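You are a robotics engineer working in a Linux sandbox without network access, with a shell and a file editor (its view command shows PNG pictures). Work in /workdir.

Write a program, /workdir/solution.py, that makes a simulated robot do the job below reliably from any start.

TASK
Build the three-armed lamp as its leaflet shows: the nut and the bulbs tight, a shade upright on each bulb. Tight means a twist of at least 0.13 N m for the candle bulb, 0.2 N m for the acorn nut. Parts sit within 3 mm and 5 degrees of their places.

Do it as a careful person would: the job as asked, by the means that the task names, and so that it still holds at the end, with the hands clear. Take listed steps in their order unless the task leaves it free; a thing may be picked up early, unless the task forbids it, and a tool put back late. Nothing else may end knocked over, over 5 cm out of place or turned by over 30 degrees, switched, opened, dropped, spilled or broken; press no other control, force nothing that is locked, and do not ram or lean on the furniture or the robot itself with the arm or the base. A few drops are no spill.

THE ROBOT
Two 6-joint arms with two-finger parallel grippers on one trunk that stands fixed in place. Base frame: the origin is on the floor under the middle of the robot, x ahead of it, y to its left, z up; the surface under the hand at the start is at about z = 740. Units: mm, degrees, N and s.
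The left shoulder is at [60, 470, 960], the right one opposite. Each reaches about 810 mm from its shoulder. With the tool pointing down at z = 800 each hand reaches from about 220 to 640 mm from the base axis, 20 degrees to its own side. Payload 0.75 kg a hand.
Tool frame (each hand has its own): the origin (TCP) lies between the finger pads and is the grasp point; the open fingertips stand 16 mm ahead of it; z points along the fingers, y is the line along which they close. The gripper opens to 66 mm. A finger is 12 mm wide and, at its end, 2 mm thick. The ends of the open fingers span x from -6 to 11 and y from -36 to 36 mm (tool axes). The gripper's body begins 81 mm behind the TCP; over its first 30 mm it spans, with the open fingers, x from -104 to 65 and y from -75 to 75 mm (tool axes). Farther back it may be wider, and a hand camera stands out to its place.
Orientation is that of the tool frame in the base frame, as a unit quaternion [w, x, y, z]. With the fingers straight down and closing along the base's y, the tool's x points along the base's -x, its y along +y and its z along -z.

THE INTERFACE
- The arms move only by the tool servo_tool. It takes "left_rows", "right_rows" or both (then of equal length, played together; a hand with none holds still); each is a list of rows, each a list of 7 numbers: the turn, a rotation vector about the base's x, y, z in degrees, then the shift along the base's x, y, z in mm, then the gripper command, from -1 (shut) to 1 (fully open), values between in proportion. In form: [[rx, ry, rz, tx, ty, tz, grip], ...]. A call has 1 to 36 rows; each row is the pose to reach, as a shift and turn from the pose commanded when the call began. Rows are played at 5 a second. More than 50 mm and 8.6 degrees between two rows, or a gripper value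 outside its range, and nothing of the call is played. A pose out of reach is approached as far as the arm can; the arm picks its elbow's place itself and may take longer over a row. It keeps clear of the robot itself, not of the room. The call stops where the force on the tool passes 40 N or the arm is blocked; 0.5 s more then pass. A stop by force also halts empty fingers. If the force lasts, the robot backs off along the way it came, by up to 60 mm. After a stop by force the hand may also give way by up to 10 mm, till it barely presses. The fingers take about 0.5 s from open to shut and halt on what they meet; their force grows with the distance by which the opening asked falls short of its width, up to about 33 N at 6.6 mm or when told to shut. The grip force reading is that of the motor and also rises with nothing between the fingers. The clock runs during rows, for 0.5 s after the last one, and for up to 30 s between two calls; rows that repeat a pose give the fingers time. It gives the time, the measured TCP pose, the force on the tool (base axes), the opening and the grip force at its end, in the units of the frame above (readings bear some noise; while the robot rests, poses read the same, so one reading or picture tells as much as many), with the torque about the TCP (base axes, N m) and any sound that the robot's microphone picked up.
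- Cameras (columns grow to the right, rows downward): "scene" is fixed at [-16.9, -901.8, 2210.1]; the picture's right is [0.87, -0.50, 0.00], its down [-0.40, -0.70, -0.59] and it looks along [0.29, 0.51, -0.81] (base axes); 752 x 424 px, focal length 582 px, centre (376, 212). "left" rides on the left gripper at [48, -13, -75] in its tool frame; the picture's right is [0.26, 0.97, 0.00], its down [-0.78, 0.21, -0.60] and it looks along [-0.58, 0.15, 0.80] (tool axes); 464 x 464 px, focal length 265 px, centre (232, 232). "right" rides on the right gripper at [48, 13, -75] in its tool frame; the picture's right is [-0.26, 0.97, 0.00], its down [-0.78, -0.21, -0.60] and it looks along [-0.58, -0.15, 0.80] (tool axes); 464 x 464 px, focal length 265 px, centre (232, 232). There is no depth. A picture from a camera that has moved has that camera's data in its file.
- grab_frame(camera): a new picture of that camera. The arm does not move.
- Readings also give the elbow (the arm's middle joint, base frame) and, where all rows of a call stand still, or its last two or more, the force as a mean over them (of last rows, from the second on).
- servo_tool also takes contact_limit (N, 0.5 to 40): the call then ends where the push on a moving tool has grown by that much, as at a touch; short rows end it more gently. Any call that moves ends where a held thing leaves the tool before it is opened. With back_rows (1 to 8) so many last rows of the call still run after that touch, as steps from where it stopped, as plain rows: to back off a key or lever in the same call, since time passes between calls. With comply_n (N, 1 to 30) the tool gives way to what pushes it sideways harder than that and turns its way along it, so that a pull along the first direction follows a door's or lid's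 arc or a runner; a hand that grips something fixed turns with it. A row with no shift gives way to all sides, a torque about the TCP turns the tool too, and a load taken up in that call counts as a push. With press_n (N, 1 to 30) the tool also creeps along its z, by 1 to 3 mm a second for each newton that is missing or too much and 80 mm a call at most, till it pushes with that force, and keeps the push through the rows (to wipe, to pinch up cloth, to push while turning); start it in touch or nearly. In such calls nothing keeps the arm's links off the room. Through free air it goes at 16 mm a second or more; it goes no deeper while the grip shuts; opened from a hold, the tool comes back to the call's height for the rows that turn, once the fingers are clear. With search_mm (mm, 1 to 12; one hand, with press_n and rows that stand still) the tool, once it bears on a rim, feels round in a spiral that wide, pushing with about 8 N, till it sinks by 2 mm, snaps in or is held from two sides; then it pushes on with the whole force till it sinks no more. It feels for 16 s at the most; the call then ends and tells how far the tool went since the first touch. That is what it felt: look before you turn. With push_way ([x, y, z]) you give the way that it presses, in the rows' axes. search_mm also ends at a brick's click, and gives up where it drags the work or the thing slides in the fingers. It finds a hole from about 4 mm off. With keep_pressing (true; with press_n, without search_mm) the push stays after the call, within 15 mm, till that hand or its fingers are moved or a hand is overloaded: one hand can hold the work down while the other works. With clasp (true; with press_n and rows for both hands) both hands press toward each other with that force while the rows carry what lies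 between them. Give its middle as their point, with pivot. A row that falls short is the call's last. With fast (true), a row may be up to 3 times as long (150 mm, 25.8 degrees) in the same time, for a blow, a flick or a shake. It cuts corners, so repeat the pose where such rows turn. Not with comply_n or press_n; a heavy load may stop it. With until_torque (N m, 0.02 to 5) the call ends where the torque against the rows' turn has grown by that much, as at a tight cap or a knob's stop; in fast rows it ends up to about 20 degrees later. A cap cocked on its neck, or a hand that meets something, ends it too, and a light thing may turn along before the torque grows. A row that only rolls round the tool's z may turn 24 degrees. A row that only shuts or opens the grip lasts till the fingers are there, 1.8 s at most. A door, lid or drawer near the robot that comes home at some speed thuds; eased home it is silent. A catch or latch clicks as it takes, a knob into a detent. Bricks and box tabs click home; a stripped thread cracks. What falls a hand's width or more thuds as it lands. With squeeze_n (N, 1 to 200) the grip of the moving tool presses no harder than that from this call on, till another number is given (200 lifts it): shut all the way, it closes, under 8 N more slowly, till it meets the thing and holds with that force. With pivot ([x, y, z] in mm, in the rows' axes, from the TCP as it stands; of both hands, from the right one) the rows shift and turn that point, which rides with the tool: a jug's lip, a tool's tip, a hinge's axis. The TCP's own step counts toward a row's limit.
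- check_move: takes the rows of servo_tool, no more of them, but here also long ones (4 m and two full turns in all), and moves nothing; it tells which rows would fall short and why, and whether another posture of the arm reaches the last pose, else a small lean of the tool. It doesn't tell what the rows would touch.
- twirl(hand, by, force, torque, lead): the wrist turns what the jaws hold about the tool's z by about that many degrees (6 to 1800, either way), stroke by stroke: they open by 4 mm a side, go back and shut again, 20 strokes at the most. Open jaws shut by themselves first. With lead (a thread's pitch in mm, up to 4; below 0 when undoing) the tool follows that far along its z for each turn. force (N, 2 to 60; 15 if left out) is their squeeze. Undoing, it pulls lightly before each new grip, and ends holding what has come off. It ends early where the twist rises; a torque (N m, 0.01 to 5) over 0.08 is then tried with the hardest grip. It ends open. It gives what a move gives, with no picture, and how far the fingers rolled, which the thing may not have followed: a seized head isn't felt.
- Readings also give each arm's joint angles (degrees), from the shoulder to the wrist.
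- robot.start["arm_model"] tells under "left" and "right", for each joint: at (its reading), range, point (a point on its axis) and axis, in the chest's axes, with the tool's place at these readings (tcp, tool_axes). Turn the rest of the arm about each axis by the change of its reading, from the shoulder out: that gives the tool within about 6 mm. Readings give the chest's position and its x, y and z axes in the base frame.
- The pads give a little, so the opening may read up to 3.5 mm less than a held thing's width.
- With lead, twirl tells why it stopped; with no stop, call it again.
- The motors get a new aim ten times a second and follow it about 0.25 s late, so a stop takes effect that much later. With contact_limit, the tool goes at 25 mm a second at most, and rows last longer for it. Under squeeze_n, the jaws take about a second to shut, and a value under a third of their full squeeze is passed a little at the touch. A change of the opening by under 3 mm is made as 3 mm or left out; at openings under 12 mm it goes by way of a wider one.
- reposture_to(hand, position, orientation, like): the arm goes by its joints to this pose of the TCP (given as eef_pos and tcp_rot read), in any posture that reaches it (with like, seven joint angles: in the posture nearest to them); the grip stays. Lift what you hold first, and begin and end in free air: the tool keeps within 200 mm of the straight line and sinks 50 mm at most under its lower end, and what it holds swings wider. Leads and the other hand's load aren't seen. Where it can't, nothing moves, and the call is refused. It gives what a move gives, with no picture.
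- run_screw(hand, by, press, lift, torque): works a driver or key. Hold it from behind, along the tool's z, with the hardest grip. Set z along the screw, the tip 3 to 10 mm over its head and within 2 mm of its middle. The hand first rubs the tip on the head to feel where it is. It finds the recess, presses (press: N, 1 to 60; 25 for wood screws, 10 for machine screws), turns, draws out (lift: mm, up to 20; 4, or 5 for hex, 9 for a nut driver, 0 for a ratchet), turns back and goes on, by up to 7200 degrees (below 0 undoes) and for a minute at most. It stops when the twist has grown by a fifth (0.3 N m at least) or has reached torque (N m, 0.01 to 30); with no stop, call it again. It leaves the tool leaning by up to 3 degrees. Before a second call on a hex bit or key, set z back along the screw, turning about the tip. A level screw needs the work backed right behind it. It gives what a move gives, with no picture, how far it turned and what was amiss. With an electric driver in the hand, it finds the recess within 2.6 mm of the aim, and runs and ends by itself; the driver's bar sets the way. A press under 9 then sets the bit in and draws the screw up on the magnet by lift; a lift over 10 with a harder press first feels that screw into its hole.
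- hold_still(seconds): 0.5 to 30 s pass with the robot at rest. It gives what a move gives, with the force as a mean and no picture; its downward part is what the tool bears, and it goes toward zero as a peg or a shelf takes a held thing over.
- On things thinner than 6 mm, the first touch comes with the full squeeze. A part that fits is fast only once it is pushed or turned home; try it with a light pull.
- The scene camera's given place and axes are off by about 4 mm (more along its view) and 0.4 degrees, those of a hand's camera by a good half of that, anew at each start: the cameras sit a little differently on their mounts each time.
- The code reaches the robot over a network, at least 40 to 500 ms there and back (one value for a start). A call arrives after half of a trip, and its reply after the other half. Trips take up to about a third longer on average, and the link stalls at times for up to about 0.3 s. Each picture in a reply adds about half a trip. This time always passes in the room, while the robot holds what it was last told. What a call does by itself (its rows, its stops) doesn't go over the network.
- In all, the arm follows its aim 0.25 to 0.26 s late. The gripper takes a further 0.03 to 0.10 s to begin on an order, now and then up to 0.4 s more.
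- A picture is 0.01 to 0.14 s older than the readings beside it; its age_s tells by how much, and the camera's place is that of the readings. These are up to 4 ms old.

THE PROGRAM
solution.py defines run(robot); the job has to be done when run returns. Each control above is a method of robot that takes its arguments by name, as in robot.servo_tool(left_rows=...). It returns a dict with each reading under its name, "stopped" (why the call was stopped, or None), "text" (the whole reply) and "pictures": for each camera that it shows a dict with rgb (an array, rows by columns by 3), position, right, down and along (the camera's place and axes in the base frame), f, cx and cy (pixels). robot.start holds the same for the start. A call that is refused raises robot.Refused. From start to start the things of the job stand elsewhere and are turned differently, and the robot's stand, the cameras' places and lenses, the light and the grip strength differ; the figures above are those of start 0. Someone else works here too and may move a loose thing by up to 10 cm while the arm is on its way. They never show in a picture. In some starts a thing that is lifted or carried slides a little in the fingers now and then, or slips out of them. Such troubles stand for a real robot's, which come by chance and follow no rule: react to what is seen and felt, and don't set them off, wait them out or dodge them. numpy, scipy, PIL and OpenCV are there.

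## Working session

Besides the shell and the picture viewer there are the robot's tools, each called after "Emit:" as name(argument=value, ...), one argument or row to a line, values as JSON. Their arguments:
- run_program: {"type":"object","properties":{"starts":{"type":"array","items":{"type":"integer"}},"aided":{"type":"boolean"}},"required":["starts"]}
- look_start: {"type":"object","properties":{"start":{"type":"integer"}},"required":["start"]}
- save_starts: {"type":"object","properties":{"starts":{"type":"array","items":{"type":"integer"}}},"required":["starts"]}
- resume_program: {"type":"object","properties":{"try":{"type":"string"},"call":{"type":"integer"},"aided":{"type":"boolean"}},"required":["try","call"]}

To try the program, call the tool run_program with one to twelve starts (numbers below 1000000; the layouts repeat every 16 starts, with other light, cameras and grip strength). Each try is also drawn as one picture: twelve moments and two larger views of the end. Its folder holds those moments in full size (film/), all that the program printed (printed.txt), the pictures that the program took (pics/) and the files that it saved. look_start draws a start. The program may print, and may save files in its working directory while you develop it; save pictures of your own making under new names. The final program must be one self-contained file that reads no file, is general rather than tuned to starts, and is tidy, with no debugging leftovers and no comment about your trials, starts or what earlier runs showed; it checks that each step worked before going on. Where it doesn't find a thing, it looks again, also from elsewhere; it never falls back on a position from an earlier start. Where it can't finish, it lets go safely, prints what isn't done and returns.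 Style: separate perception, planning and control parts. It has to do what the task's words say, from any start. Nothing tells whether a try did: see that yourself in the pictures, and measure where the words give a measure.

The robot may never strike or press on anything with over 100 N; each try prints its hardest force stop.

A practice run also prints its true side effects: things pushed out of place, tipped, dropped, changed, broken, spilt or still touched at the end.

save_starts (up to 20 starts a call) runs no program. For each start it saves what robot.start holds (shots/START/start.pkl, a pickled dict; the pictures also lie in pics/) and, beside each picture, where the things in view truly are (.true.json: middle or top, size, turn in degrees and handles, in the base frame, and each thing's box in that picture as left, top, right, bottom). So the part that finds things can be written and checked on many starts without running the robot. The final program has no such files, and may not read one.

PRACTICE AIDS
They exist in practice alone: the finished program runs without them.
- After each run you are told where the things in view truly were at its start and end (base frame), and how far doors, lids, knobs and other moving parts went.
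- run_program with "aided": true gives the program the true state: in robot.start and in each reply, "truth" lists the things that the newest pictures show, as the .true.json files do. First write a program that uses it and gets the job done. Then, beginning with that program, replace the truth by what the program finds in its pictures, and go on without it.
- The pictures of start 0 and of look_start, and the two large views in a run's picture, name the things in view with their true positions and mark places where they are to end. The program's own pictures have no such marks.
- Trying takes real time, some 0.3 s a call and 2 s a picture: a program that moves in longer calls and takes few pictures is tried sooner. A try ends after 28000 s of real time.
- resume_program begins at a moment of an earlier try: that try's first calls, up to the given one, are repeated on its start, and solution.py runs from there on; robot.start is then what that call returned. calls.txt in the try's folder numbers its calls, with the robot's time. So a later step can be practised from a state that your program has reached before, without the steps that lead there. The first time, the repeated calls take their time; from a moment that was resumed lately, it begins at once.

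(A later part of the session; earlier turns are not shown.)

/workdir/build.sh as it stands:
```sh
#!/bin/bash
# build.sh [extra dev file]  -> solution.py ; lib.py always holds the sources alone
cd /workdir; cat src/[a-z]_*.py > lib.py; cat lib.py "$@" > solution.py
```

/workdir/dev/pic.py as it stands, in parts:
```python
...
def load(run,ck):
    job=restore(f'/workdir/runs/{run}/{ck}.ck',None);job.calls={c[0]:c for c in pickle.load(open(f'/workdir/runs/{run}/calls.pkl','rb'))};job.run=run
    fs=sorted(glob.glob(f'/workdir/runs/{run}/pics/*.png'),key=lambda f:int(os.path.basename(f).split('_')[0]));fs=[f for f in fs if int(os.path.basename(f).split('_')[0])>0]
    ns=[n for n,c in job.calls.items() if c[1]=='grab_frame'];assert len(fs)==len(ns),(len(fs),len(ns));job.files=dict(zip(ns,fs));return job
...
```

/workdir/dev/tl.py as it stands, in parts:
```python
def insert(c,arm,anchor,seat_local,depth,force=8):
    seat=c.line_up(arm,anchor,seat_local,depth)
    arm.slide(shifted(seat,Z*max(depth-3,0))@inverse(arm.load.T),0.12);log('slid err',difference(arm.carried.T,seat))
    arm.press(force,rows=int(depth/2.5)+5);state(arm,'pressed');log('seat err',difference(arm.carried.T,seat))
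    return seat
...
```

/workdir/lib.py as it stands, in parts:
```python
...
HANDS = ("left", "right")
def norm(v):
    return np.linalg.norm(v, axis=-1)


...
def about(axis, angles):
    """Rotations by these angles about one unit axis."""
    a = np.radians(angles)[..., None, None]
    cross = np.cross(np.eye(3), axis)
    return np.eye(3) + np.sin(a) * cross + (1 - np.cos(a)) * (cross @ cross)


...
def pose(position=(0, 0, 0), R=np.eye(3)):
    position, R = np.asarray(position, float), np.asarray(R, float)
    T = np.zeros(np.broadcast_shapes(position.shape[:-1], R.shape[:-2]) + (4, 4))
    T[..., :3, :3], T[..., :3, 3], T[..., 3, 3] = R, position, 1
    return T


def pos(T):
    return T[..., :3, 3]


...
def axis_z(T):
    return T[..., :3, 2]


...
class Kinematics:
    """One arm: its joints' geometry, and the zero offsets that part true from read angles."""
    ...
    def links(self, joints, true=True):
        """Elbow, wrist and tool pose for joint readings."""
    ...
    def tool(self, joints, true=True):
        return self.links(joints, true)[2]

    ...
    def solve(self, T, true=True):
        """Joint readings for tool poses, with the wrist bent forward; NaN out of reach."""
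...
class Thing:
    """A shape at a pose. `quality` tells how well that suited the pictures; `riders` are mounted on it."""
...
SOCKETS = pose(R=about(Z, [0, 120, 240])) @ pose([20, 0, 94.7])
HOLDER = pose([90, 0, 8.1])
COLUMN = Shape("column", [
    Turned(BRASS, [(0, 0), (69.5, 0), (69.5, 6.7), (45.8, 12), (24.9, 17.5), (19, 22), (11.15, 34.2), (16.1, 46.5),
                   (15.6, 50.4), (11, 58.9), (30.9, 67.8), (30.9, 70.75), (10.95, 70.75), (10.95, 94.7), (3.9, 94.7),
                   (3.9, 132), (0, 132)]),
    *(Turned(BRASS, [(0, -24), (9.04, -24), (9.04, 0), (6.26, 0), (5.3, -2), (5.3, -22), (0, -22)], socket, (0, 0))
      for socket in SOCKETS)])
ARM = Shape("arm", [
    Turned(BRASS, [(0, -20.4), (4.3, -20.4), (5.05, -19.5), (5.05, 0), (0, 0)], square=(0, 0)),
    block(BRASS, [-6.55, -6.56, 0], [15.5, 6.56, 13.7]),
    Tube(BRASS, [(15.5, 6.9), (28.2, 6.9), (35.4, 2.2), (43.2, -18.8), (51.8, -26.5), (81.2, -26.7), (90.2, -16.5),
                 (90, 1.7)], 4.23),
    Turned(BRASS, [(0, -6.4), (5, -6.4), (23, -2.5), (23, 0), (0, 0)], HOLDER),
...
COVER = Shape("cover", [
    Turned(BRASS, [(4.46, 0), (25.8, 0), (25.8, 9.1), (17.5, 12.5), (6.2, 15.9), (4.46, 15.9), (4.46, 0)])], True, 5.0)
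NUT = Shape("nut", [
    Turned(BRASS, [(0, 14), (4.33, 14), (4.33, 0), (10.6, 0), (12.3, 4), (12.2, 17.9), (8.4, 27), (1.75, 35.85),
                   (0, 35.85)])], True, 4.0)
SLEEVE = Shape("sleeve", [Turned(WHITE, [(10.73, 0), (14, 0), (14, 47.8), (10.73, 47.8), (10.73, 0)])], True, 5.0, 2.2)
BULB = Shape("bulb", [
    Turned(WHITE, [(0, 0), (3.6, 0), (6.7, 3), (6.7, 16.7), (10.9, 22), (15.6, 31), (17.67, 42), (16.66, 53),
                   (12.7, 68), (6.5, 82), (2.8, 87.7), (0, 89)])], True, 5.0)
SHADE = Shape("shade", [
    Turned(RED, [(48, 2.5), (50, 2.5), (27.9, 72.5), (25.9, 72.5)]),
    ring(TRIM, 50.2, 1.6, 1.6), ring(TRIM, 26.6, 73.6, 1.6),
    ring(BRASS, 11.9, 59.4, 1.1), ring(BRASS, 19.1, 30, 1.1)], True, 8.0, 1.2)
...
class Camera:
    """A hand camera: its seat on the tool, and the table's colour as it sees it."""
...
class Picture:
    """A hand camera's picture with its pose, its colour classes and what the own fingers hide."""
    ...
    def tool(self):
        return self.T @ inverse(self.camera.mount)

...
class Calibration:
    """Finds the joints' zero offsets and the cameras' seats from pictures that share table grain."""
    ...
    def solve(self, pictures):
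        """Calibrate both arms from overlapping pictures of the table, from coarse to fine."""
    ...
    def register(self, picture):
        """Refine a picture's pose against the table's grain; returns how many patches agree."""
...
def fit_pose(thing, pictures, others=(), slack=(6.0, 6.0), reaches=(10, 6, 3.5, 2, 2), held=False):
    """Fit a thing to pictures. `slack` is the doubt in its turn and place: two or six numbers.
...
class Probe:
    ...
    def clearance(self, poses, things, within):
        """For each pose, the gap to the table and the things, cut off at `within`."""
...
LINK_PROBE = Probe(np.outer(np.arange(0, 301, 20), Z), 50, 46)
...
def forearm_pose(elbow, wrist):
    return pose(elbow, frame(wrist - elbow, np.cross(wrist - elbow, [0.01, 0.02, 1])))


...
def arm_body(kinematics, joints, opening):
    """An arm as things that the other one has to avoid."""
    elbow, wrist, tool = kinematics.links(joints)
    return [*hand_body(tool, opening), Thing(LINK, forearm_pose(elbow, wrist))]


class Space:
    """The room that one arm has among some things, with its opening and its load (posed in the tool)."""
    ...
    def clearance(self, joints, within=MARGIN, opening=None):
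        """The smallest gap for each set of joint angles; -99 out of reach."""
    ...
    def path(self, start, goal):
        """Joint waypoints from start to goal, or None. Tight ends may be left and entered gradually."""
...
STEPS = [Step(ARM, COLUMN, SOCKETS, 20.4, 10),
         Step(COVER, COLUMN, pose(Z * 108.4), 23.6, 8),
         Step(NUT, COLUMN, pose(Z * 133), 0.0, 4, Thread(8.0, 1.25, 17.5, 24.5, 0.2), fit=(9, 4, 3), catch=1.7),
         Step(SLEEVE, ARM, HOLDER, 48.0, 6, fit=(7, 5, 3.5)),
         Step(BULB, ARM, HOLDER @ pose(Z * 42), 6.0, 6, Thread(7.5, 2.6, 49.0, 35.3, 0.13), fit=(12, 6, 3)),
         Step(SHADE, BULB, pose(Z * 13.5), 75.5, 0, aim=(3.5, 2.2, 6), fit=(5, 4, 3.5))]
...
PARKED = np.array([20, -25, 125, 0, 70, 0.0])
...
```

```bash
cd /workdir; cat src/k_leaflet.py; grep -n "def links" -A22 src/*.py; grep -n "LINK\b\|^BOUNDS\|^PALM\|^FINGERS\|^LINK" -A6 src/c_parts.py src/b_shapes.py | head -80
```

```text
# ======================================================================================
# Planning: the leaflet's steps
# ======================================================================================

class Thread:
    """A part that is screwed down by `length`, gripped from above at `height`, until it bears `twist` (N m)."""

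    def __init__(self, length, pitch, height, width, twist):
        self.length, self.pitch, self.height, self.width, self.twist = length, pitch, height, width, twist


class Step:
    """Parts of one shape go to seats posed in their anchors: `depth` down from first touch, pressed with `force`.

    `aim` is how nearly a part has to be lined up over its seat, and `fit` how near to it a seated one is seen.
    A part that no socket guides stays on only if it is let go within `catch` of its seat's axis.
    """

    def __init__(self, shape, anchor, seats, depth, force, thread=None, aim=(1.8, 1.3, 4), fit=(5, 3.5, 3),
                 catch=np.inf):
        self.shape, self.anchor, self.seats, self.catch = shape, anchor, np.reshape(seats, (-1, 4, 4)), catch
        self.depth, self.force, self.thread, self.aim, self.fit = depth, force, thread, np.array(aim), np.array(fit)

    def free_seats(self, column):
        """Pairs of anchor and seat that still want a part."""
        return [(anchor, seat) for anchor in column.family if anchor.shape is self.anchor for seat in self.seats
                if not any(rider.shape is self.shape and norm(pos(rider.T) - pos(anchor.T @ seat)) < 20
                           for rider in anchor.riders)]

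    def misfit(self, T, seat):
        """How far a part is from its seat: turned, sideways and higher."""
        step = difference(T, seat)
        turned = angle_between(axis_z(T), axis_z(seat)) if self.shape.round else norm(step[:3])
        return np.array([turned, norm(step[3:5]), step[5]])

    def is_seated(self, T, seat, leeway=1.0):
        """Whether a part is at its seat, or farther down its thread."""
        error = self.misfit(T, seat)
        return bool((error < self.fit * leeway).all() and error[2] > -6 - (self.thread.length if self.thread else 0))


STEPS = [Step(ARM, COLUMN, SOCKETS, 20.4, 10),
         Step(COVER, COLUMN, pose(Z * 108.4), 23.6, 8),
         Step(NUT, COLUMN, pose(Z * 133), 0.0, 4, Thread(8.0, 1.25, 17.5, 24.5, 0.2), fit=(9, 4, 3), catch=1.7),
         Step(SLEEVE, ARM, HOLDER, 48.0, 6, fit=(7, 5, 3.5)),
         Step(BULB, ARM, HOLDER @ pose(Z * 42), 6.0, 6, Thread(7.5, 2.6, 49.0, 35.3, 0.13), fit=(12, 6, 3)),
         Step(SHADE, BULB, pose(Z * 13.5), 75.5, 0, aim=(3.5, 2.2, 6), fit=(5, 4, 3.5))]
src/a_geometry.py:165:    def links(self, joints, true=True):
src/a_geometry.py-166-        """Elbow, wrist and tool pose for joint readings."""
src/a_geometry.py-167-        a = (joints + self.offsets * true) * self.signs
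src/a_geometry.py-168-        base = about(Z, a[..., 0])
src/a_geometry.py-169-        elbow = self.shoulder + base @ about(Y, a[..., 1]) @ self.UPPER
src/a_geometry.py-170-        fore = base @ about(Y, a[..., 1] + a[..., 2])
src/a_geometry.py-171-        wrist = elbow + fore[..., 2] * self.FORE
src/a_geometry.py-172-        R = fore @ about(Z, a[..., 3]) @ about(Y, a[..., 4]) @ about(Z, a[..., 5])
src/a_geometry.py-173-        return elbow, wrist, pose(wrist + R[..., 2] * self.HAND, R)
src/a_geometry.py-174-
src/a_geometry.py-175-    def tool(self, joints, true=True):
src/a_geometry.py-176-        return self.links(joints, true)[2]
src/a_geometry.py-177-
src/a_geometry.py-178-    def jacobian(self, joints, seat=np.eye(4), true=True):
src/a_geometry.py-179-        """How a frame that rides on the tool moves with the joints."""
src/a_geometry.py-180-        return difference(self.tool(joints + np.eye(6) / 100, true) @ seat, self.tool(joints, true) @ seat).T * 100
src/a_geometry.py-181-
src/a_geometry.py-182-    def solve(self, T, true=True):
src/a_geometry.py-183-        """Joint readings for tool poses, with the wrist bent forward; NaN out of reach."""
src/a_geometry.py-184-        w = pos(T) - axis_z(T) * self.HAND - self.shoulder
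src/a_geometry.py-185-        upper = norm(self.UPPER)
src/a_geometry.py-186-        crank = np.arctan2(self.UPPER[0], self.UPPER[2])
src/a_geometry.py-187-        cosine = (dot(w, w) - upper ** 2 - self.FORE ** 2) / (2 * upper * self.FORE)
src/c_parts.py:63:FINGERS = [Shape("finger", [Hull(DARK, FINGER_CORNERS * [1, side, 1])], gap=7.0) for side in (1, -1)]
src/c_parts.py:64:PALM = Shape("palm", [
src/c_parts.py-65-    box(DARK, (-22, 26), (-75, 75), (-68, -128)), box(DARK, (-32, 26), (-28, 28), (-128, -200)),
src/c_parts.py-66-    box(DARK, (-110, -60), (-22, 22), (-92, -140)), box(DARK, (-70, -22), (-14, 14), (-110, -152)),
src/c_parts.py-67-    box(DARK, (26, 66), (-27, 27), (-73, -108))], gap=13.0)
src/c_parts.py:68:LINK = Shape("link", [Tube(DARK, [(0, 0), (0, 300)], 36)], gap=30.0)
src/c_parts.py:69:BOUNDS = Shape("the robot's trunk, and the room beyond the table", [
src/c_parts.py-70-    box(DARK, (-200, 180), (-620, 620), (500, 832)), box(DARK, (-200, 175), (-620, 620), (832, 853)),
src/c_parts.py-71-    box(DARK, (880, 1100), (-900, 900), (500, 1600)),
src/c_parts.py-72-    *(box(DARK, (-20, 125), (400 * side, 540 * side), (832, 1010)) for side in (1, -1)),
src/c_parts.py-73-    *(box(DARK, (-400, 900), (795 * side, 1100 * side), (500, 1600)) for side in (1, -1))], gap=400.0)
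src/c_parts.py-74-
src/c_parts.py-75-
```

View /tmp/seq.png

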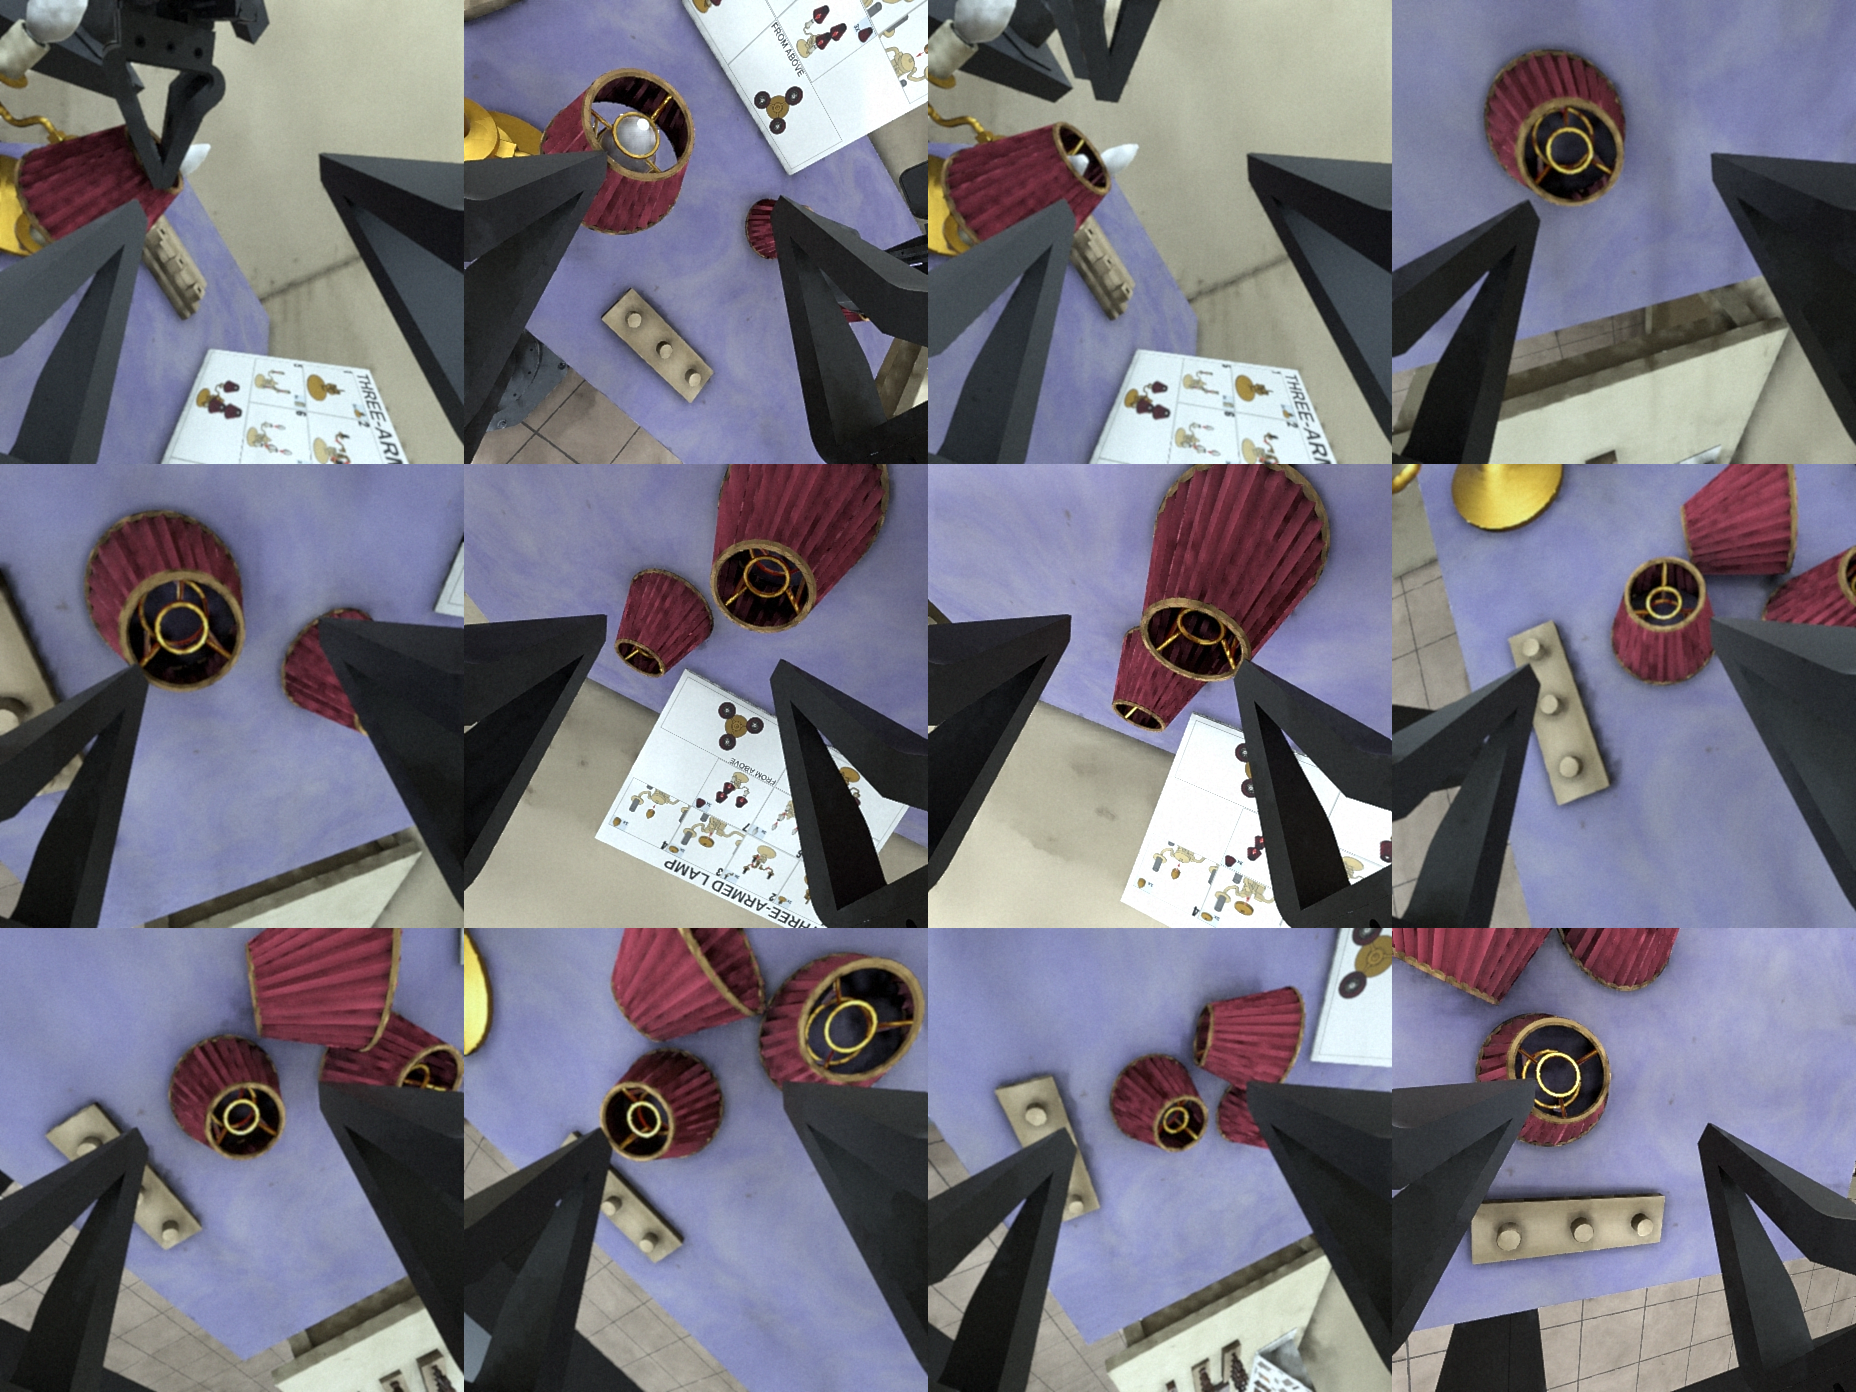

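```bash
cd /workdir; ./build.sh dev/h.py >/dev/null 2>&1; cp final.py solution.py; cat > dev/rep266.py <<'E'
import sys,glob,os,json
sys.path.insert(0,'/workdir')
from lib import *
import lib
lib.note=lambda *a,**k:None
np.set_printoptions(precision=1,suppress=True,linewidth=200)
d='036_start266'
cams={h:Camera(h,Kinematics(h)) for h in HANDS};cal=Calibration(cams)
def pic(n,op=66):
    f=f'/workdir/runs/{d}/pics/{n}';j=json.load(open(f+'.json'));j['rgb']=cv2.imread(f+'.png')[...,::-1].copy()
    return Picture(cams[n.split('_')[1]],j,None,op)
fs=sorted((os.path.basename(f)[:-4] for f in glob.glob(f'/workdir/runs/{d}/pics/*.png')),key=lambda f:int(f.split('_')[0]))
fs=[f for f in fs if not f.startswith('000')]
cal.solve([pic(n) for n in fs[:16]])
def build(T):
    lamp=Thing(COLUMN,T)
    for s in SOCKETS:
        a=Thing(ARM,lamp.T@s);lamp.riders.append(a)
        a.riders=[Thing(SLEEVE,a.T@HOLDER),Thing(BULB,a.T@HOLDER@pose(Z*34.5))]
    lamp.riders+=[Thing(COVER,lamp.T@STEPS[1].seats[0]),Thing(NUT,lamp.T@pose(Z*126))]
    return lamp
ps=[pic(n) for n in ('996_left','997_right','992_right')]
for p in ps:cal.register(p)
best=None
for yaw in range(-40,81,6):
    lamp=build(pose([372,186,740],about(Z,yaw)))
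    f=fit_pose(lamp,ps,[],(0.6,0.6,3,3,3,1),(12,8,5,3,2,2))
    if best is None or f.share>best[0]:best=f.share,f.T,yaw
print(best[0],best[2],pos(best[1]))
lamp=build(best[1])
bulbs=[b for b in lamp.family if b.shape is BULB]
print([b.middle for b in bulbs])
import pickle
js={n:pic(n).joints for n in ('996_left','997_right','999_right','1015_right','1019_left','1036_left','1040_right','1042_right')}
print(js)
pickle.dump((best[1],js,{h:cams[h].kinematics.offsets for h in HANDS}),open('/tmp/rep266.pkl','wb'))
E
timeout 500 python dev/rep266.py
```

```text
0.2584575573559232 68 [371.6 190.4 740. ]
[array([417.7, 289.6, 921.9]), array([262.5, 179.1, 921.8]), array([435.8,  99.9, 920.9])]
{'996_left': array([ 65.8,  31. ,  67.4, -48.9,  81.2, -68.3]), '997_right': array([30. , 56. , 47.7, 95.5, 80.2,  1.7]), '999_right': array([18.2, 42.8, 59.1, -0.2, 57.5, 95. ]), '1015_right': array([ 49.4,  48.5,  53. , -10.1,  61.5, 128.9]), '1019_left': array([ 57.3,  46.6,  56.5, -23.5,  48.9,  69.7]), '1036_left': array([ 55.2,  49.5,  58. , -13.6,  40. ,  48.6]), '1040_right': array([ 30. ,  19.1, 107.8,  66.9,  32.8,  78.4]), '1042_right': array([ 51.3,  52.2,  37. ,  -9.2,  77.4, 154.3])}
```

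```bash
cd /workdir; cat > dev/rep266b.py <<'E'
import sys,pickle
sys.path.insert(0,'/workdir')
from lib import *
np.set_printoptions(precision=1,suppress=True,linewidth=200)
T,js,offs=pickle.load(open('/tmp/rep266.pkl','rb'))
kin={h:Kinematics(h) for h in HANDS}
for h in HANDS: kin[h].offsets=offs[h]
print(offs)
def build(T):
    lamp=Thing(COLUMN,T)
    for s in SOCKETS:
        a=Thing(ARM,lamp.T@s);lamp.riders.append(a)
        a.riders=[Thing(SLEEVE,a.T@HOLDER),Thing(BULB,a.T@HOLDER@pose(Z*34.5))]
    lamp.riders+=[Thing(COVER,lamp.T@STEPS[1].seats[0]),Thing(NUT,lamp.T@pose(Z*126))]
    return lamp
lamp=build(T)
bulbs=[b for b in lamp.family if b.shape is BULB]
print('tool at 996',pos(kin['left'].tool(js['996_left'])))
b=min(bulbs,key=lambda b:norm(b.middle-pos(kin['left'].tool(js['996_left']))))
shade=Thing(SHADE,b.T@STEPS[-1].seats[0]);b.riders.append(shade)
print('shade',shade.middle)
things=lamp.family+[Thing(SHADE,pose([500,-60,740])),Thing(SHADE,pose([600,-80,740]))]
k=kin['left']
for n in ('1019_left','1036_left'):
    e,w,t=k.links(js[n]);print(n,'elbow',e,'wrist',w,'tcp',pos(t),'z',axis_z(t).round(2))
    sp=Space(k,things,66)
    print(' clearance',sp.clearance(js[n][None],60),'to shade',Space(k,[shade],66).clearance(js[n][None],60),'forearm',LINK_PROBE.clearance(forearm_pose(e,w)[None],things,80))
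start=js['1036_left']
goal=np.append(PARKED[:5],np.clip(start[5],-90,90))
sp=Space(k,things+arm_body(kin['right'],np.append(PARKED[:5],90),66),66)
path=sp.path(start,goal);print(path)
for a,b in zip([start,*path],path):
    J=np.linspace(a,b,25);e,w,t=k.links(J)
    for i in range(25):
        up=LINK_PROBE.clearance(forearm_pose(k.shoulder,e[i])[None],things,150)
        print(J[i],'e',e[i],'w',w[i],'tcp',pos(t[i]),sp.clearance(J[i:i+1],60),'fore',LINK_PROBE.clearance(forearm_pose(e[i],w[i])[None],things,150),'upper',up)
E
timeout 500 python dev/rep266b.py; sed -n 140,165p src/a_geometry.py
```

```text
{'left': array([ 0.7,  0.2, -0.4,  0.1,  0.6,  2.5]), 'right': array([-0.7, -0.1,  0.5, -0.9,  2.8,  0.2])}
tool at 996 [ 401.3   59.1 1009.1]
shade [435.9  99.9 927.8]
1019_left elbow [ 197.6  249.9 1121.8] wrist [ 352.5    1.9 1054.5] tcp [454.1 -47.  889.7] z [ 0.5 -0.2 -0.8]
 clearance [14.1] to shade [14.1] forearm [57.8]
1036_left elbow [ 209.9  248.7 1108.6] wrist [ 370.5   11.6 1019. ] tcp [455.6 -60.  853.1] z [ 0.4 -0.4 -0.8]
 clearance [4.1] to shade [4.1] forearm [25.2]
[array([62.5, 15.8, 74.2, -1.5, 76.7, 63.5]), array([ 20. , -25. , 125. ,   0. ,  70. ,  48.6])]
[ 55.2  49.5  58.  -13.6  40.   48.6] e [ 209.9  248.7 1108.6] w [ 370.5   11.6 1019. ] tcp [455.6 -60.  853.1] [4.1] fore [25.2] upper [91.3]
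[ 55.5  48.1  58.7 -13.1  41.6  49.2] e [ 206.7  251.  1115.1] w [ 366.6   12.1 1029.2] tcp [449.7 -58.  861.7] [7.6] fore [31.9] upper [97.9]
[ 55.8  46.6  59.4 -12.6  43.1  49.9] e [ 203.4  253.4 1121.5] w [ 362.7   12.8 1039.3] tcp [443.8 -55.9 870.2] [10.3] fore [39.3] upper [104.6]
[ 56.1  45.2  60.  -12.1  44.6  50.5] e [ 200.   256.  1127.8] w [ 358.6   13.8 1049.3] tcp [437.6 -53.5 878.7] [13.2] fore [47.2] upper [111.2]
[ 56.4  43.8  60.7 -11.6  46.1  51.1] e [ 196.6  258.8 1134. ] w [ 354.4   14.9 1059.2] tcp [431.3 -51.  887. ] [15.9] fore [55.5] upper [117.9]
[ 56.7  42.4  61.4 -11.1  47.7  51.7] e [ 193.2  261.7 1140.1] w [ 350.2   16.2 1069. ] tcp [424.9 -48.2 895.4] [17.] fore [64.] upper [124.6]
[ 57.   41.   62.1 -10.6  49.2  52.3] e [ 189.7  264.8 1146.1] w [ 345.8   17.7 1078.7] tcp [418.3 -45.3 903.6] [16.5] fore [72.7] upper [150.]
[ 57.3  39.6  62.7 -10.1  50.7  53. ] e [ 186.1  268.1 1152. ] w [ 341.4   19.4 1088.3] tcp [411.6 -42.2 911.8] [18.1] fore [81.5] upper [150.]
[57.6 38.2 63.4 -9.6 52.3 53.6] e [ 182.5  271.5 1157.8] w [ 336.9   21.3 1097.8] tcp [404.7 -38.9 919.9] [17.6] fore [90.4] upper [150.]
[57.9 36.8 64.1 -9.1 53.8 54.2] e [ 178.9  275.  1163.4] w [ 332.4   23.4 1107.2] tcp [397.8 -35.5 928. ] [20.3] fore [99.3] upper [150.]
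[58.2 35.4 64.8 -8.6 55.3 54.8] e [ 175.3  278.7 1169. ] w [ 327.7   25.7 1116.5] tcp [390.7 -31.8 935.9] [25.6] fore [108.3] upper [150.]
[58.6 34.  65.4 -8.1 56.8 55.4] e [ 171.6  282.5 1174.4] w [ 323.    28.2 1125.7] tcp [383.5 -27.9 943.8] [29.2] fore [117.3] upper [150.]
[58.9 32.6 66.1 -7.6 58.4 56.1] e [ 167.9  286.5 1179.7] w [ 318.3   30.9 1134.7] tcp [376.1 -23.9 951.6] [33.4] fore [124.3] upper [150.]
[59.2 31.2 66.8 -7.1 59.9 56.7] e [ 164.2  290.7 1184.8] w [ 313.5   33.7 1143.7] tcp [368.7 -19.7 959.3] [39.5] fore [135.2] upper [150.]
[59.5 29.8 67.4 -6.6 61.4 57.3] e [ 160.5  295.  1189.8] w [ 308.7   36.8 1152.5] tcp [361.2 -15.2 967. ] [47.] fore [150.] upper [150.]
[59.8 28.4 68.1 -6.1 62.9 57.9] e [ 156.7  299.4 1194.7] w [ 303.8   40.  1161.1] tcp [353.7 -10.6 974.5] [52.7] fore [150.] upper [150.]
[60.1 27.  68.8 -5.5 64.5 58.5] e [ 153.   303.9 1199.4] w [ 298.9   43.5 1169.7] tcp [346.   -5.8 982. ] [55.6] fore [150.] upper [150.]
[60.4 25.6 69.5 -5.  66.  59.2] e [ 149.3  308.6 1204. ] w [ 293.9   47.1 1178.1] tcp [338.3  -0.8 989.3] [59.8] fore [150.] upper [150.]
[60.7 24.2 70.1 -4.5 67.5 59.8] e [ 145.5  313.4 1208.4] w [ 288.9   50.9 1186.3] tcp [330.5   4.4 996.6] [60.] fore [150.] upper [150.]
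[61.  22.8 70.8 -4.  69.1 60.4] e [ 141.8  318.4 1212.7] w [ 283.9   54.8 1194.4] tcp [ 322.6    9.8 1003.8] [60.] fore [150.] upper [150.]
[61.3 21.4 71.5 -3.5 70.6 61. ] e [ 138.   323.5 1216.9] w [ 278.8   59.  1202.4] tcp [ 314.8   15.4 1010.8] [60.] fore [150.] upper [150.]
[61.6 20.  72.2 -3.  72.1 61.6] e [ 134.3  328.7 1220.9] w [ 273.8   63.3 1210.2] tcp [ 306.8   21.1 1017.8] [60.] fore [150.] upper [150.]
[61.9 18.6 72.8 -2.5 73.6 62.2] e [ 130.6  334.  1224.7] w [ 268.7   67.8 1217.8] tcp [ 298.9   27.1 1024.7] [60.] fore [150.] upper [150.]
[62.2 17.2 73.5 -2.  75.2 62.9] e [ 126.9  339.4 1228.4] w [ 263.6   72.4 1225.3] tcp [ 290.9   33.2 1031.4] [60.] fore [150.] upper [150.]
[62.5 15.8 74.2 -1.5 76.7 63.5] e [ 123.2  345.  1231.9] w [ 258.5   77.2 1232.7] tcp [ 282.9   39.6 1038.1] [60.] fore [150.] upper [150.]
[62.5 15.8 74.2 -1.5 76.7 63.5] e [ 123.2  345.  1231.9] w [ 258.5   77.2 1232.7] tcp [ 282.9   39.6 1038.1] [60.] fore [150.] upper [150.]
[60.7 14.1 76.3 -1.5 76.4 62.9] e [ 123.1  354.1 1235.9] w [ 266.7   90.7 1234.5] tcp [ 291.7   54.1 1039.8] [60.] fore [150.] upper [150.]
[59.  12.4 78.4 -1.4 76.1 62.2] e [ 122.5  363.2 1239.7] w [ 274.1  104.4 1236.1] tcp [ 299.9   68.9 1041.3] [60.] fore [150.] upper [150.]
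[57.2 10.7 80.5 -1.3 75.9 61.6] e [ 121.4  372.3 1243.3] w [ 280.9  118.3 1237.5] tcp [ 307.3   83.9 1042.5] [60.] fore [150.] upper [150.]
[55.4  9.  82.6 -1.3 75.6 61. ] e [ 119.6  381.2 1246.6] w [ 286.9  132.3 1238.6] tcp [ 313.9   99.  1043.5] [60.] fore [150.] upper [150.]
[53.7  7.3 84.8 -1.2 75.3 60.4] e [ 117.4  390.1 1249.6] w [ 292.2  146.5 1239.4] tcp [ 319.8  114.3 1044.3] [60.] fore [150.] upper [150.]
[51.9  5.6 86.9 -1.1 75.  59.8] e [ 114.6  398.7 1252.4] w [ 296.8  160.7 1240. ] tcp [ 324.9  129.7 1044.8] [60.] fore [150.] upper [150.]
[50.1  3.9 89.  -1.1 74.7 59.2] e [ 111.2  407.2 1254.9] w [ 300.7  175.  1240.4] tcp [ 329.2  145.1 1045. ] [60.] fore [150.] upper [150.]
[48.3  2.2 91.1 -1.  74.5 58.5] e [ 107.4  415.4 1257.2] w [ 303.8  189.3 1240.5] tcp [ 332.8  160.5 1045. ] [60.] fore [150.] upper [150.]
[46.6  0.5 93.2 -1.  74.2 57.9] e [ 103.1  423.4 1259.2] w [ 306.3  203.6 1240.3] tcp [ 335.7  175.9 1044.7] [60.] fore [150.] upper [150.]
[44.8 -1.2 95.4 -0.9 73.9 57.3] e [  98.2  431.1 1261. ] w [ 308.1  217.8 1239.9] tcp [ 337.8  191.2 1044.2] [60.] fore [150.] upper [150.]
[43.  -2.9 97.5 -0.8 73.6 56.7] e [  92.9  438.5 1262.4] w [ 309.2  231.9 1239.2] tcp [ 339.2  206.3 1043.4] [60.] fore [150.] upper [150.]
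[41.3 -4.6 99.6 -0.8 73.3 56.1] e [  87.2  445.5 1263.7] w [ 309.6  245.8 1238.2] tcp [ 339.9  221.4 1042.3] [60.] fore [150.] upper [150.]
[ 39.5  -6.3 101.7  -0.7  73.1  55.4] e [  81.1  452.2 1264.6] w [ 309.4  259.6 1237. ] tcp [ 339.9  236.2 1041. ] [60.] fore [150.] upper [150.]
[ 37.7  -8.  103.8  -0.6  72.8  54.8] e [  74.5  458.5 1265.3] w [ 308.5  273.1 1235.5] tcp [ 339.2  250.9 1039.4] [60.] fore [150.] upper [150.]
[ 35.9  -9.7 105.9  -0.6  72.5  54.2] e [  67.6  464.4 1265.7] w [ 307.   286.4 1233.7] tcp [ 337.9  265.3 1037.5] [60.] fore [150.] upper [150.]
[ 34.2 -11.4 108.1  -0.5  72.2  53.6] e [  60.3  469.8 1265.9] w [ 304.9  299.5 1231.7] tcp [ 336.   279.4 1035.4] [60.] fore [150.] upper [150.]
[ 32.4 -13.1 110.2  -0.4  72.   53. ] e [  52.7  474.7 1265.7] w [ 302.3  312.2 1229.4] tcp [ 333.4  293.2 1033. ] [60.] fore [150.] upper [150.]
[ 30.6 -14.8 112.3  -0.4  71.7  52.3] e [  44.8  479.2 1265.3] w [ 299.   324.6 1226.8] tcp [ 330.2  306.6 1030.4] [60.] fore [150.] upper [150.]
[ 28.9 -16.5 114.4  -0.3  71.4  51.7] e [  36.7  483.2 1264.7] w [ 295.3  336.7 1224. ] tcp [ 326.5  319.7 1027.5] [60.] fore [150.] upper [150.]
[ 27.1 -18.2 116.5  -0.3  71.1  51.1] e [  28.3  486.7 1263.8] w [ 291.1  348.4 1220.9] tcp [ 322.2  332.4 1024.3] [60.] fore [150.] upper [150.]
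[ 25.3 -19.9 118.6  -0.2  70.8  50.5] e [  19.7  489.6 1262.6] w [ 286.3  359.7 1217.5] tcp [ 317.5  344.7 1020.8] [60.] fore [150.] upper [150.]
[ 23.5 -21.6 120.8  -0.1  70.6  49.9] e [  11.   492.1 1261.1] w [ 281.2  370.5 1213.9] tcp [ 312.2  356.5 1017.1] [60.] fore [150.] upper [150.]
[ 21.8 -23.3 122.9  -0.1  70.3  49.2] e [   2.1  493.9 1259.4] w [ 275.6  380.9 1210. ] tcp [ 306.5  367.9 1013.2] [60.] fore [150.] upper [150.]
[ 20.  -25.  125.    0.   70.   48.6] e [  -6.9  495.3 1257.4] w [ 269.6  390.9 1205.9] tcp [ 300.4  378.8 1008.9] [60.] fore [150.] upper [150.]
    """How points at these levers from a body's origin move with the body's step."""
    J = np.zeros((len(levers), 3, 6))
    J[:, :, :3] = np.radians(np.cross(np.eye(3)[None], levers[:, None]).transpose(0, 2, 1))
    J[:, :, 3:] = np.eye(3)
    return J


# ======================================================================================
# Kinematics
# ======================================================================================

class Kinematics:
    """One arm: its joints' geometry, and the zero offsets that part true from read angles."""

    LIMITS = np.array([[-175, 175], [-104, 71], [2, 178], [-175, 175], [8, 126], [-175, 175.0]])
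    UPPER = np.array([59.6, 0, 300.0])
    FORE = 300.0
    HAND = 199.7

    def __init__(self, hand):
        side = 1 if hand == "left" else -1
        self.shoulder = np.array([60.0, 470.0 * side, 960.0])
        self.signs = np.array([-side, 1, 1, -side, 1, -side], float)
        self.offsets = np.zeros(6)

    def links(self, joints, true=True):
```

```bash
cd /workdir; cat dev/res.sh; cat build.sh final.sh; cat dev/h.py | head -80; nproc; head -c 600 runs/036_start266/calls.txt
```

```text
#!/bin/bash
# res.sh experiment try call
cd /workdir; (cat dev/h.py dev/$1; echo "RESUME=('$2',$3)") > /tmp/hx.py; ./build.sh /tmp/hx.py; python -m py_compile solution.py
#!/bin/bash
# build.sh [extra dev file]  -> solution.py ; lib.py always holds the sources alone
cd /workdir; cat src/[a-z]_*.py > lib.py; cat lib.py "$@" > solution.py
#!/bin/bash
# final.sh -> final.py : the sources without the development hooks
cd /workdir; cat src/[a-z]_*.py | grep -vE '^\s*(note\(.*\)|mark\(self\))$' > final.py


# ---------------- dev harness
import pickle,time,os,sys,traceback,types,resource
np.set_printoptions(precision=2,suppress=True,linewidth=220)
cv2.setNumThreads(1)
SH={s.name:s for s in (LEAFLET,COLUMN,SHADE,ARM_RACK,BULB_RACK,SLEEVE_BOARD,ARM,COVER,BULB,SLEEVE,NUT,HOLDER_ON_PAN)}
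LOG=open('log.txt','w');CALLS=[];SPY=[None];SHOTS=[];NSHOT=[0]
def log(*a):
    s=SPY[0];print(f'{s.n:4d}' if s else '',*[round(float(x),2) if isinstance(x,(float,np.floating)) else x for x in a],file=LOG,flush=True)
class Spy:
    def __init__(s,r,n=0):s.r=r;s.n=n;s.start=r.start;s.Refused=r.Refused;s.last=r.start;s.truth=None;SPY[0]=s
    def __getattr__(s,k):
        f=getattr(s.r,k)
        def g(**kw):
            s.n+=1;o=f(**kw)
            if k!='grab_frame' and k!='check_move':s.last=o
            if o.get('truth'):s.truth=o['truth']
            CALLS.append((s.n,k,{a:(np.array(b,np.float32) if 'rows' in a else b) for a,b in kw.items()},{a:b for a,b in o.items() if a not in('pictures','text')}))
            opts={a:b for a,b in kw.items() if 'rows' not in a};snd=[v for a,v in o.items() if 'sound' in a and v]
            if k=='servo_tool' and (o.get('stopped') or 'out of reach' in o['text'] or snd or 'search_mm' in kw):log('      call',opts,'|',o.get('stopped'),snd,'|',brief(o))
            return o
        return g
def brief(o):
    return ' / '.join(l for l in o['text'].split('\n') if not l.startswith(('left_','right_','chest','clock')))[:300]
MOD=sys.modules['sol']=types.ModuleType('sol')
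for _k,_v in list(globals().items()):
    if isinstance(_v,type) and _v.__module__==__name__:_v.__module__='sol';setattr(MOD,_k,_v)
class Pk(pickle.Pickler):
    def persistent_id(s,o):
        if isinstance(o,Shape) and o.name in SH:return o.name
        if isinstance(o,Spy):return 'robot'
        if isinstance(o,Grain):
            if not os.path.exists('grain.pkl'):pickle.dump((o.cell,o.values,o.weights),open('grain.pkl','wb'))
            return 'grain'
def mark(job):
    s=SPY[0]
    with open(f'{s.n}.ck','wb') as f:Pk(f).dump(job)
    log('---- mark clock',s.last['clock'],'cpu',int(time.process_time()),'mem',resource.getrusage(0).ru_maxrss//1024)
    if STOP(job):raise KeyboardInterrupt
def restore(path,spy):
    class U(pickle.Unpickler):
        def persistent_load(s,k):return spy if k=='robot' else Grain(*pickle.load(open(os.path.dirname(path)+'/grain.pkl','rb'))) if k=='grain' else SH[k]
    return U(open(path,'rb')).load()
def overlay(p,things,size=300,focus=None,radius=None,label=''):
    focus=things[0].middle if focus is None else focus;radius=radius or max(things[0].shape.radius,35)
    c,d=p.project(np.array(focus));h=np.clip(radius/max(d,20)*p.focal*1.15,15,232);s=size/2/h;c=np.clip(c,h,464-h)
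    M=np.array([[s,0,size/2-s*c[0]],[0,s,size/2-s*c[1]]]);im=cv2.warpAffine(p.rgb,M,(size,size),flags=cv2.INTER_CUBIC)
    for t in things:
        S=Sighting(t,p,[o for o in things if o is not t])
        if len(S.points)<2:continue
        S.search(t.T,2);r=S.residuals(t.T)[0];ok=(abs(r)<1)&(S.strength>0.4)
        for (u,v),k in zip(p.project(apply(t.T,S.points))[0]*s+M[:,2],ok):cv2.circle(im,(int(u*8),int(v*8)),6,(0,255,0) if k else (255,0,0),-1,cv2.LINE_AA,3)
    im=cv2.rotate(im,cv2.ROTATE_180) if rot(p.T)[2,1]>0 else im
    cv2.putText(im,label,(2,12),0,0.45,(255,255,0));os.makedirs('ov',exist_ok=True);NSHOT[0]+=1
    cv2.imwrite(f'ov/{SPY[0].n if SPY[0] else 0:04d}_{NSHOT[0]:03d}.jpg',im[...,::-1])
def note(*a,pictures=(),things=(),trace=False):
    if a:log(*a)
    if trace:log('      at',' < '.join(f'{f.name}' for f in traceback.extract_tb(sys.exc_info()[2])[::-1]))
    for p in pictures:overlay(p,things,label=f'{SPY[0].n if SPY[0] else 0} {str(a[0]).strip()} {p.camera.hand}')
def of(c,shape):return [t for t in c.things if t.shape is shape]
STOP=lambda job:False
RESUME=None
_run,_Job=run,Job
def run(robot):
    global Job
    spy=Spy(robot,RESUME[1] if RESUME else 0)
    try:
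        if RESUME:
            job=restore(f'/workdir/runs/{RESUME[0]}/{RESUME[1]}.ck',spy);Job=lambda r:job
        _run(spy)
    except KeyboardInterrupt:print('stopped')
    except Exception:log(traceback.format_exc());print(traceback.format_exc()[-500:])
    log('END clock',spy.last['clock'],'cpu',int(time.process_time()))
    pickle.dump(CALLS,open('calls.pkl','wb'))
2
1 0.9 s reposture_to
2 3.5 s servo_tool
3 3.8 s grab_frame
4 5.0 s reposture_to
5 7.5 s servo_tool
6 7.8 s grab_frame
7 11.0 s servo_tool
8 11.2 s grab_frame
9 14.4 s servo_tool
10 14.7 s grab_frame
11 18.6 s servo_tool
12 18.9 s grab_frame
13 22.8 s servo_tool
14 23.1 s grab_frame
15 26.6 s servo_tool
16 26.9 s grab_frame
17 30.5 s servo_tool
18 30.7 s grab_frame
19 33.7 s servo_tool
20 34.7 s servo_tool
21 35.0 s grab_frame
22 37.9 s servo_tool
23 38.2 s grab_frame
24 42.3 s servo_tool
25 42.6 s grab_frame
26 46.8 s servo_tool
27 47.0 s grab_frame
28 54.0 s servo_tool
29 54.3 s grab_frame
30
```

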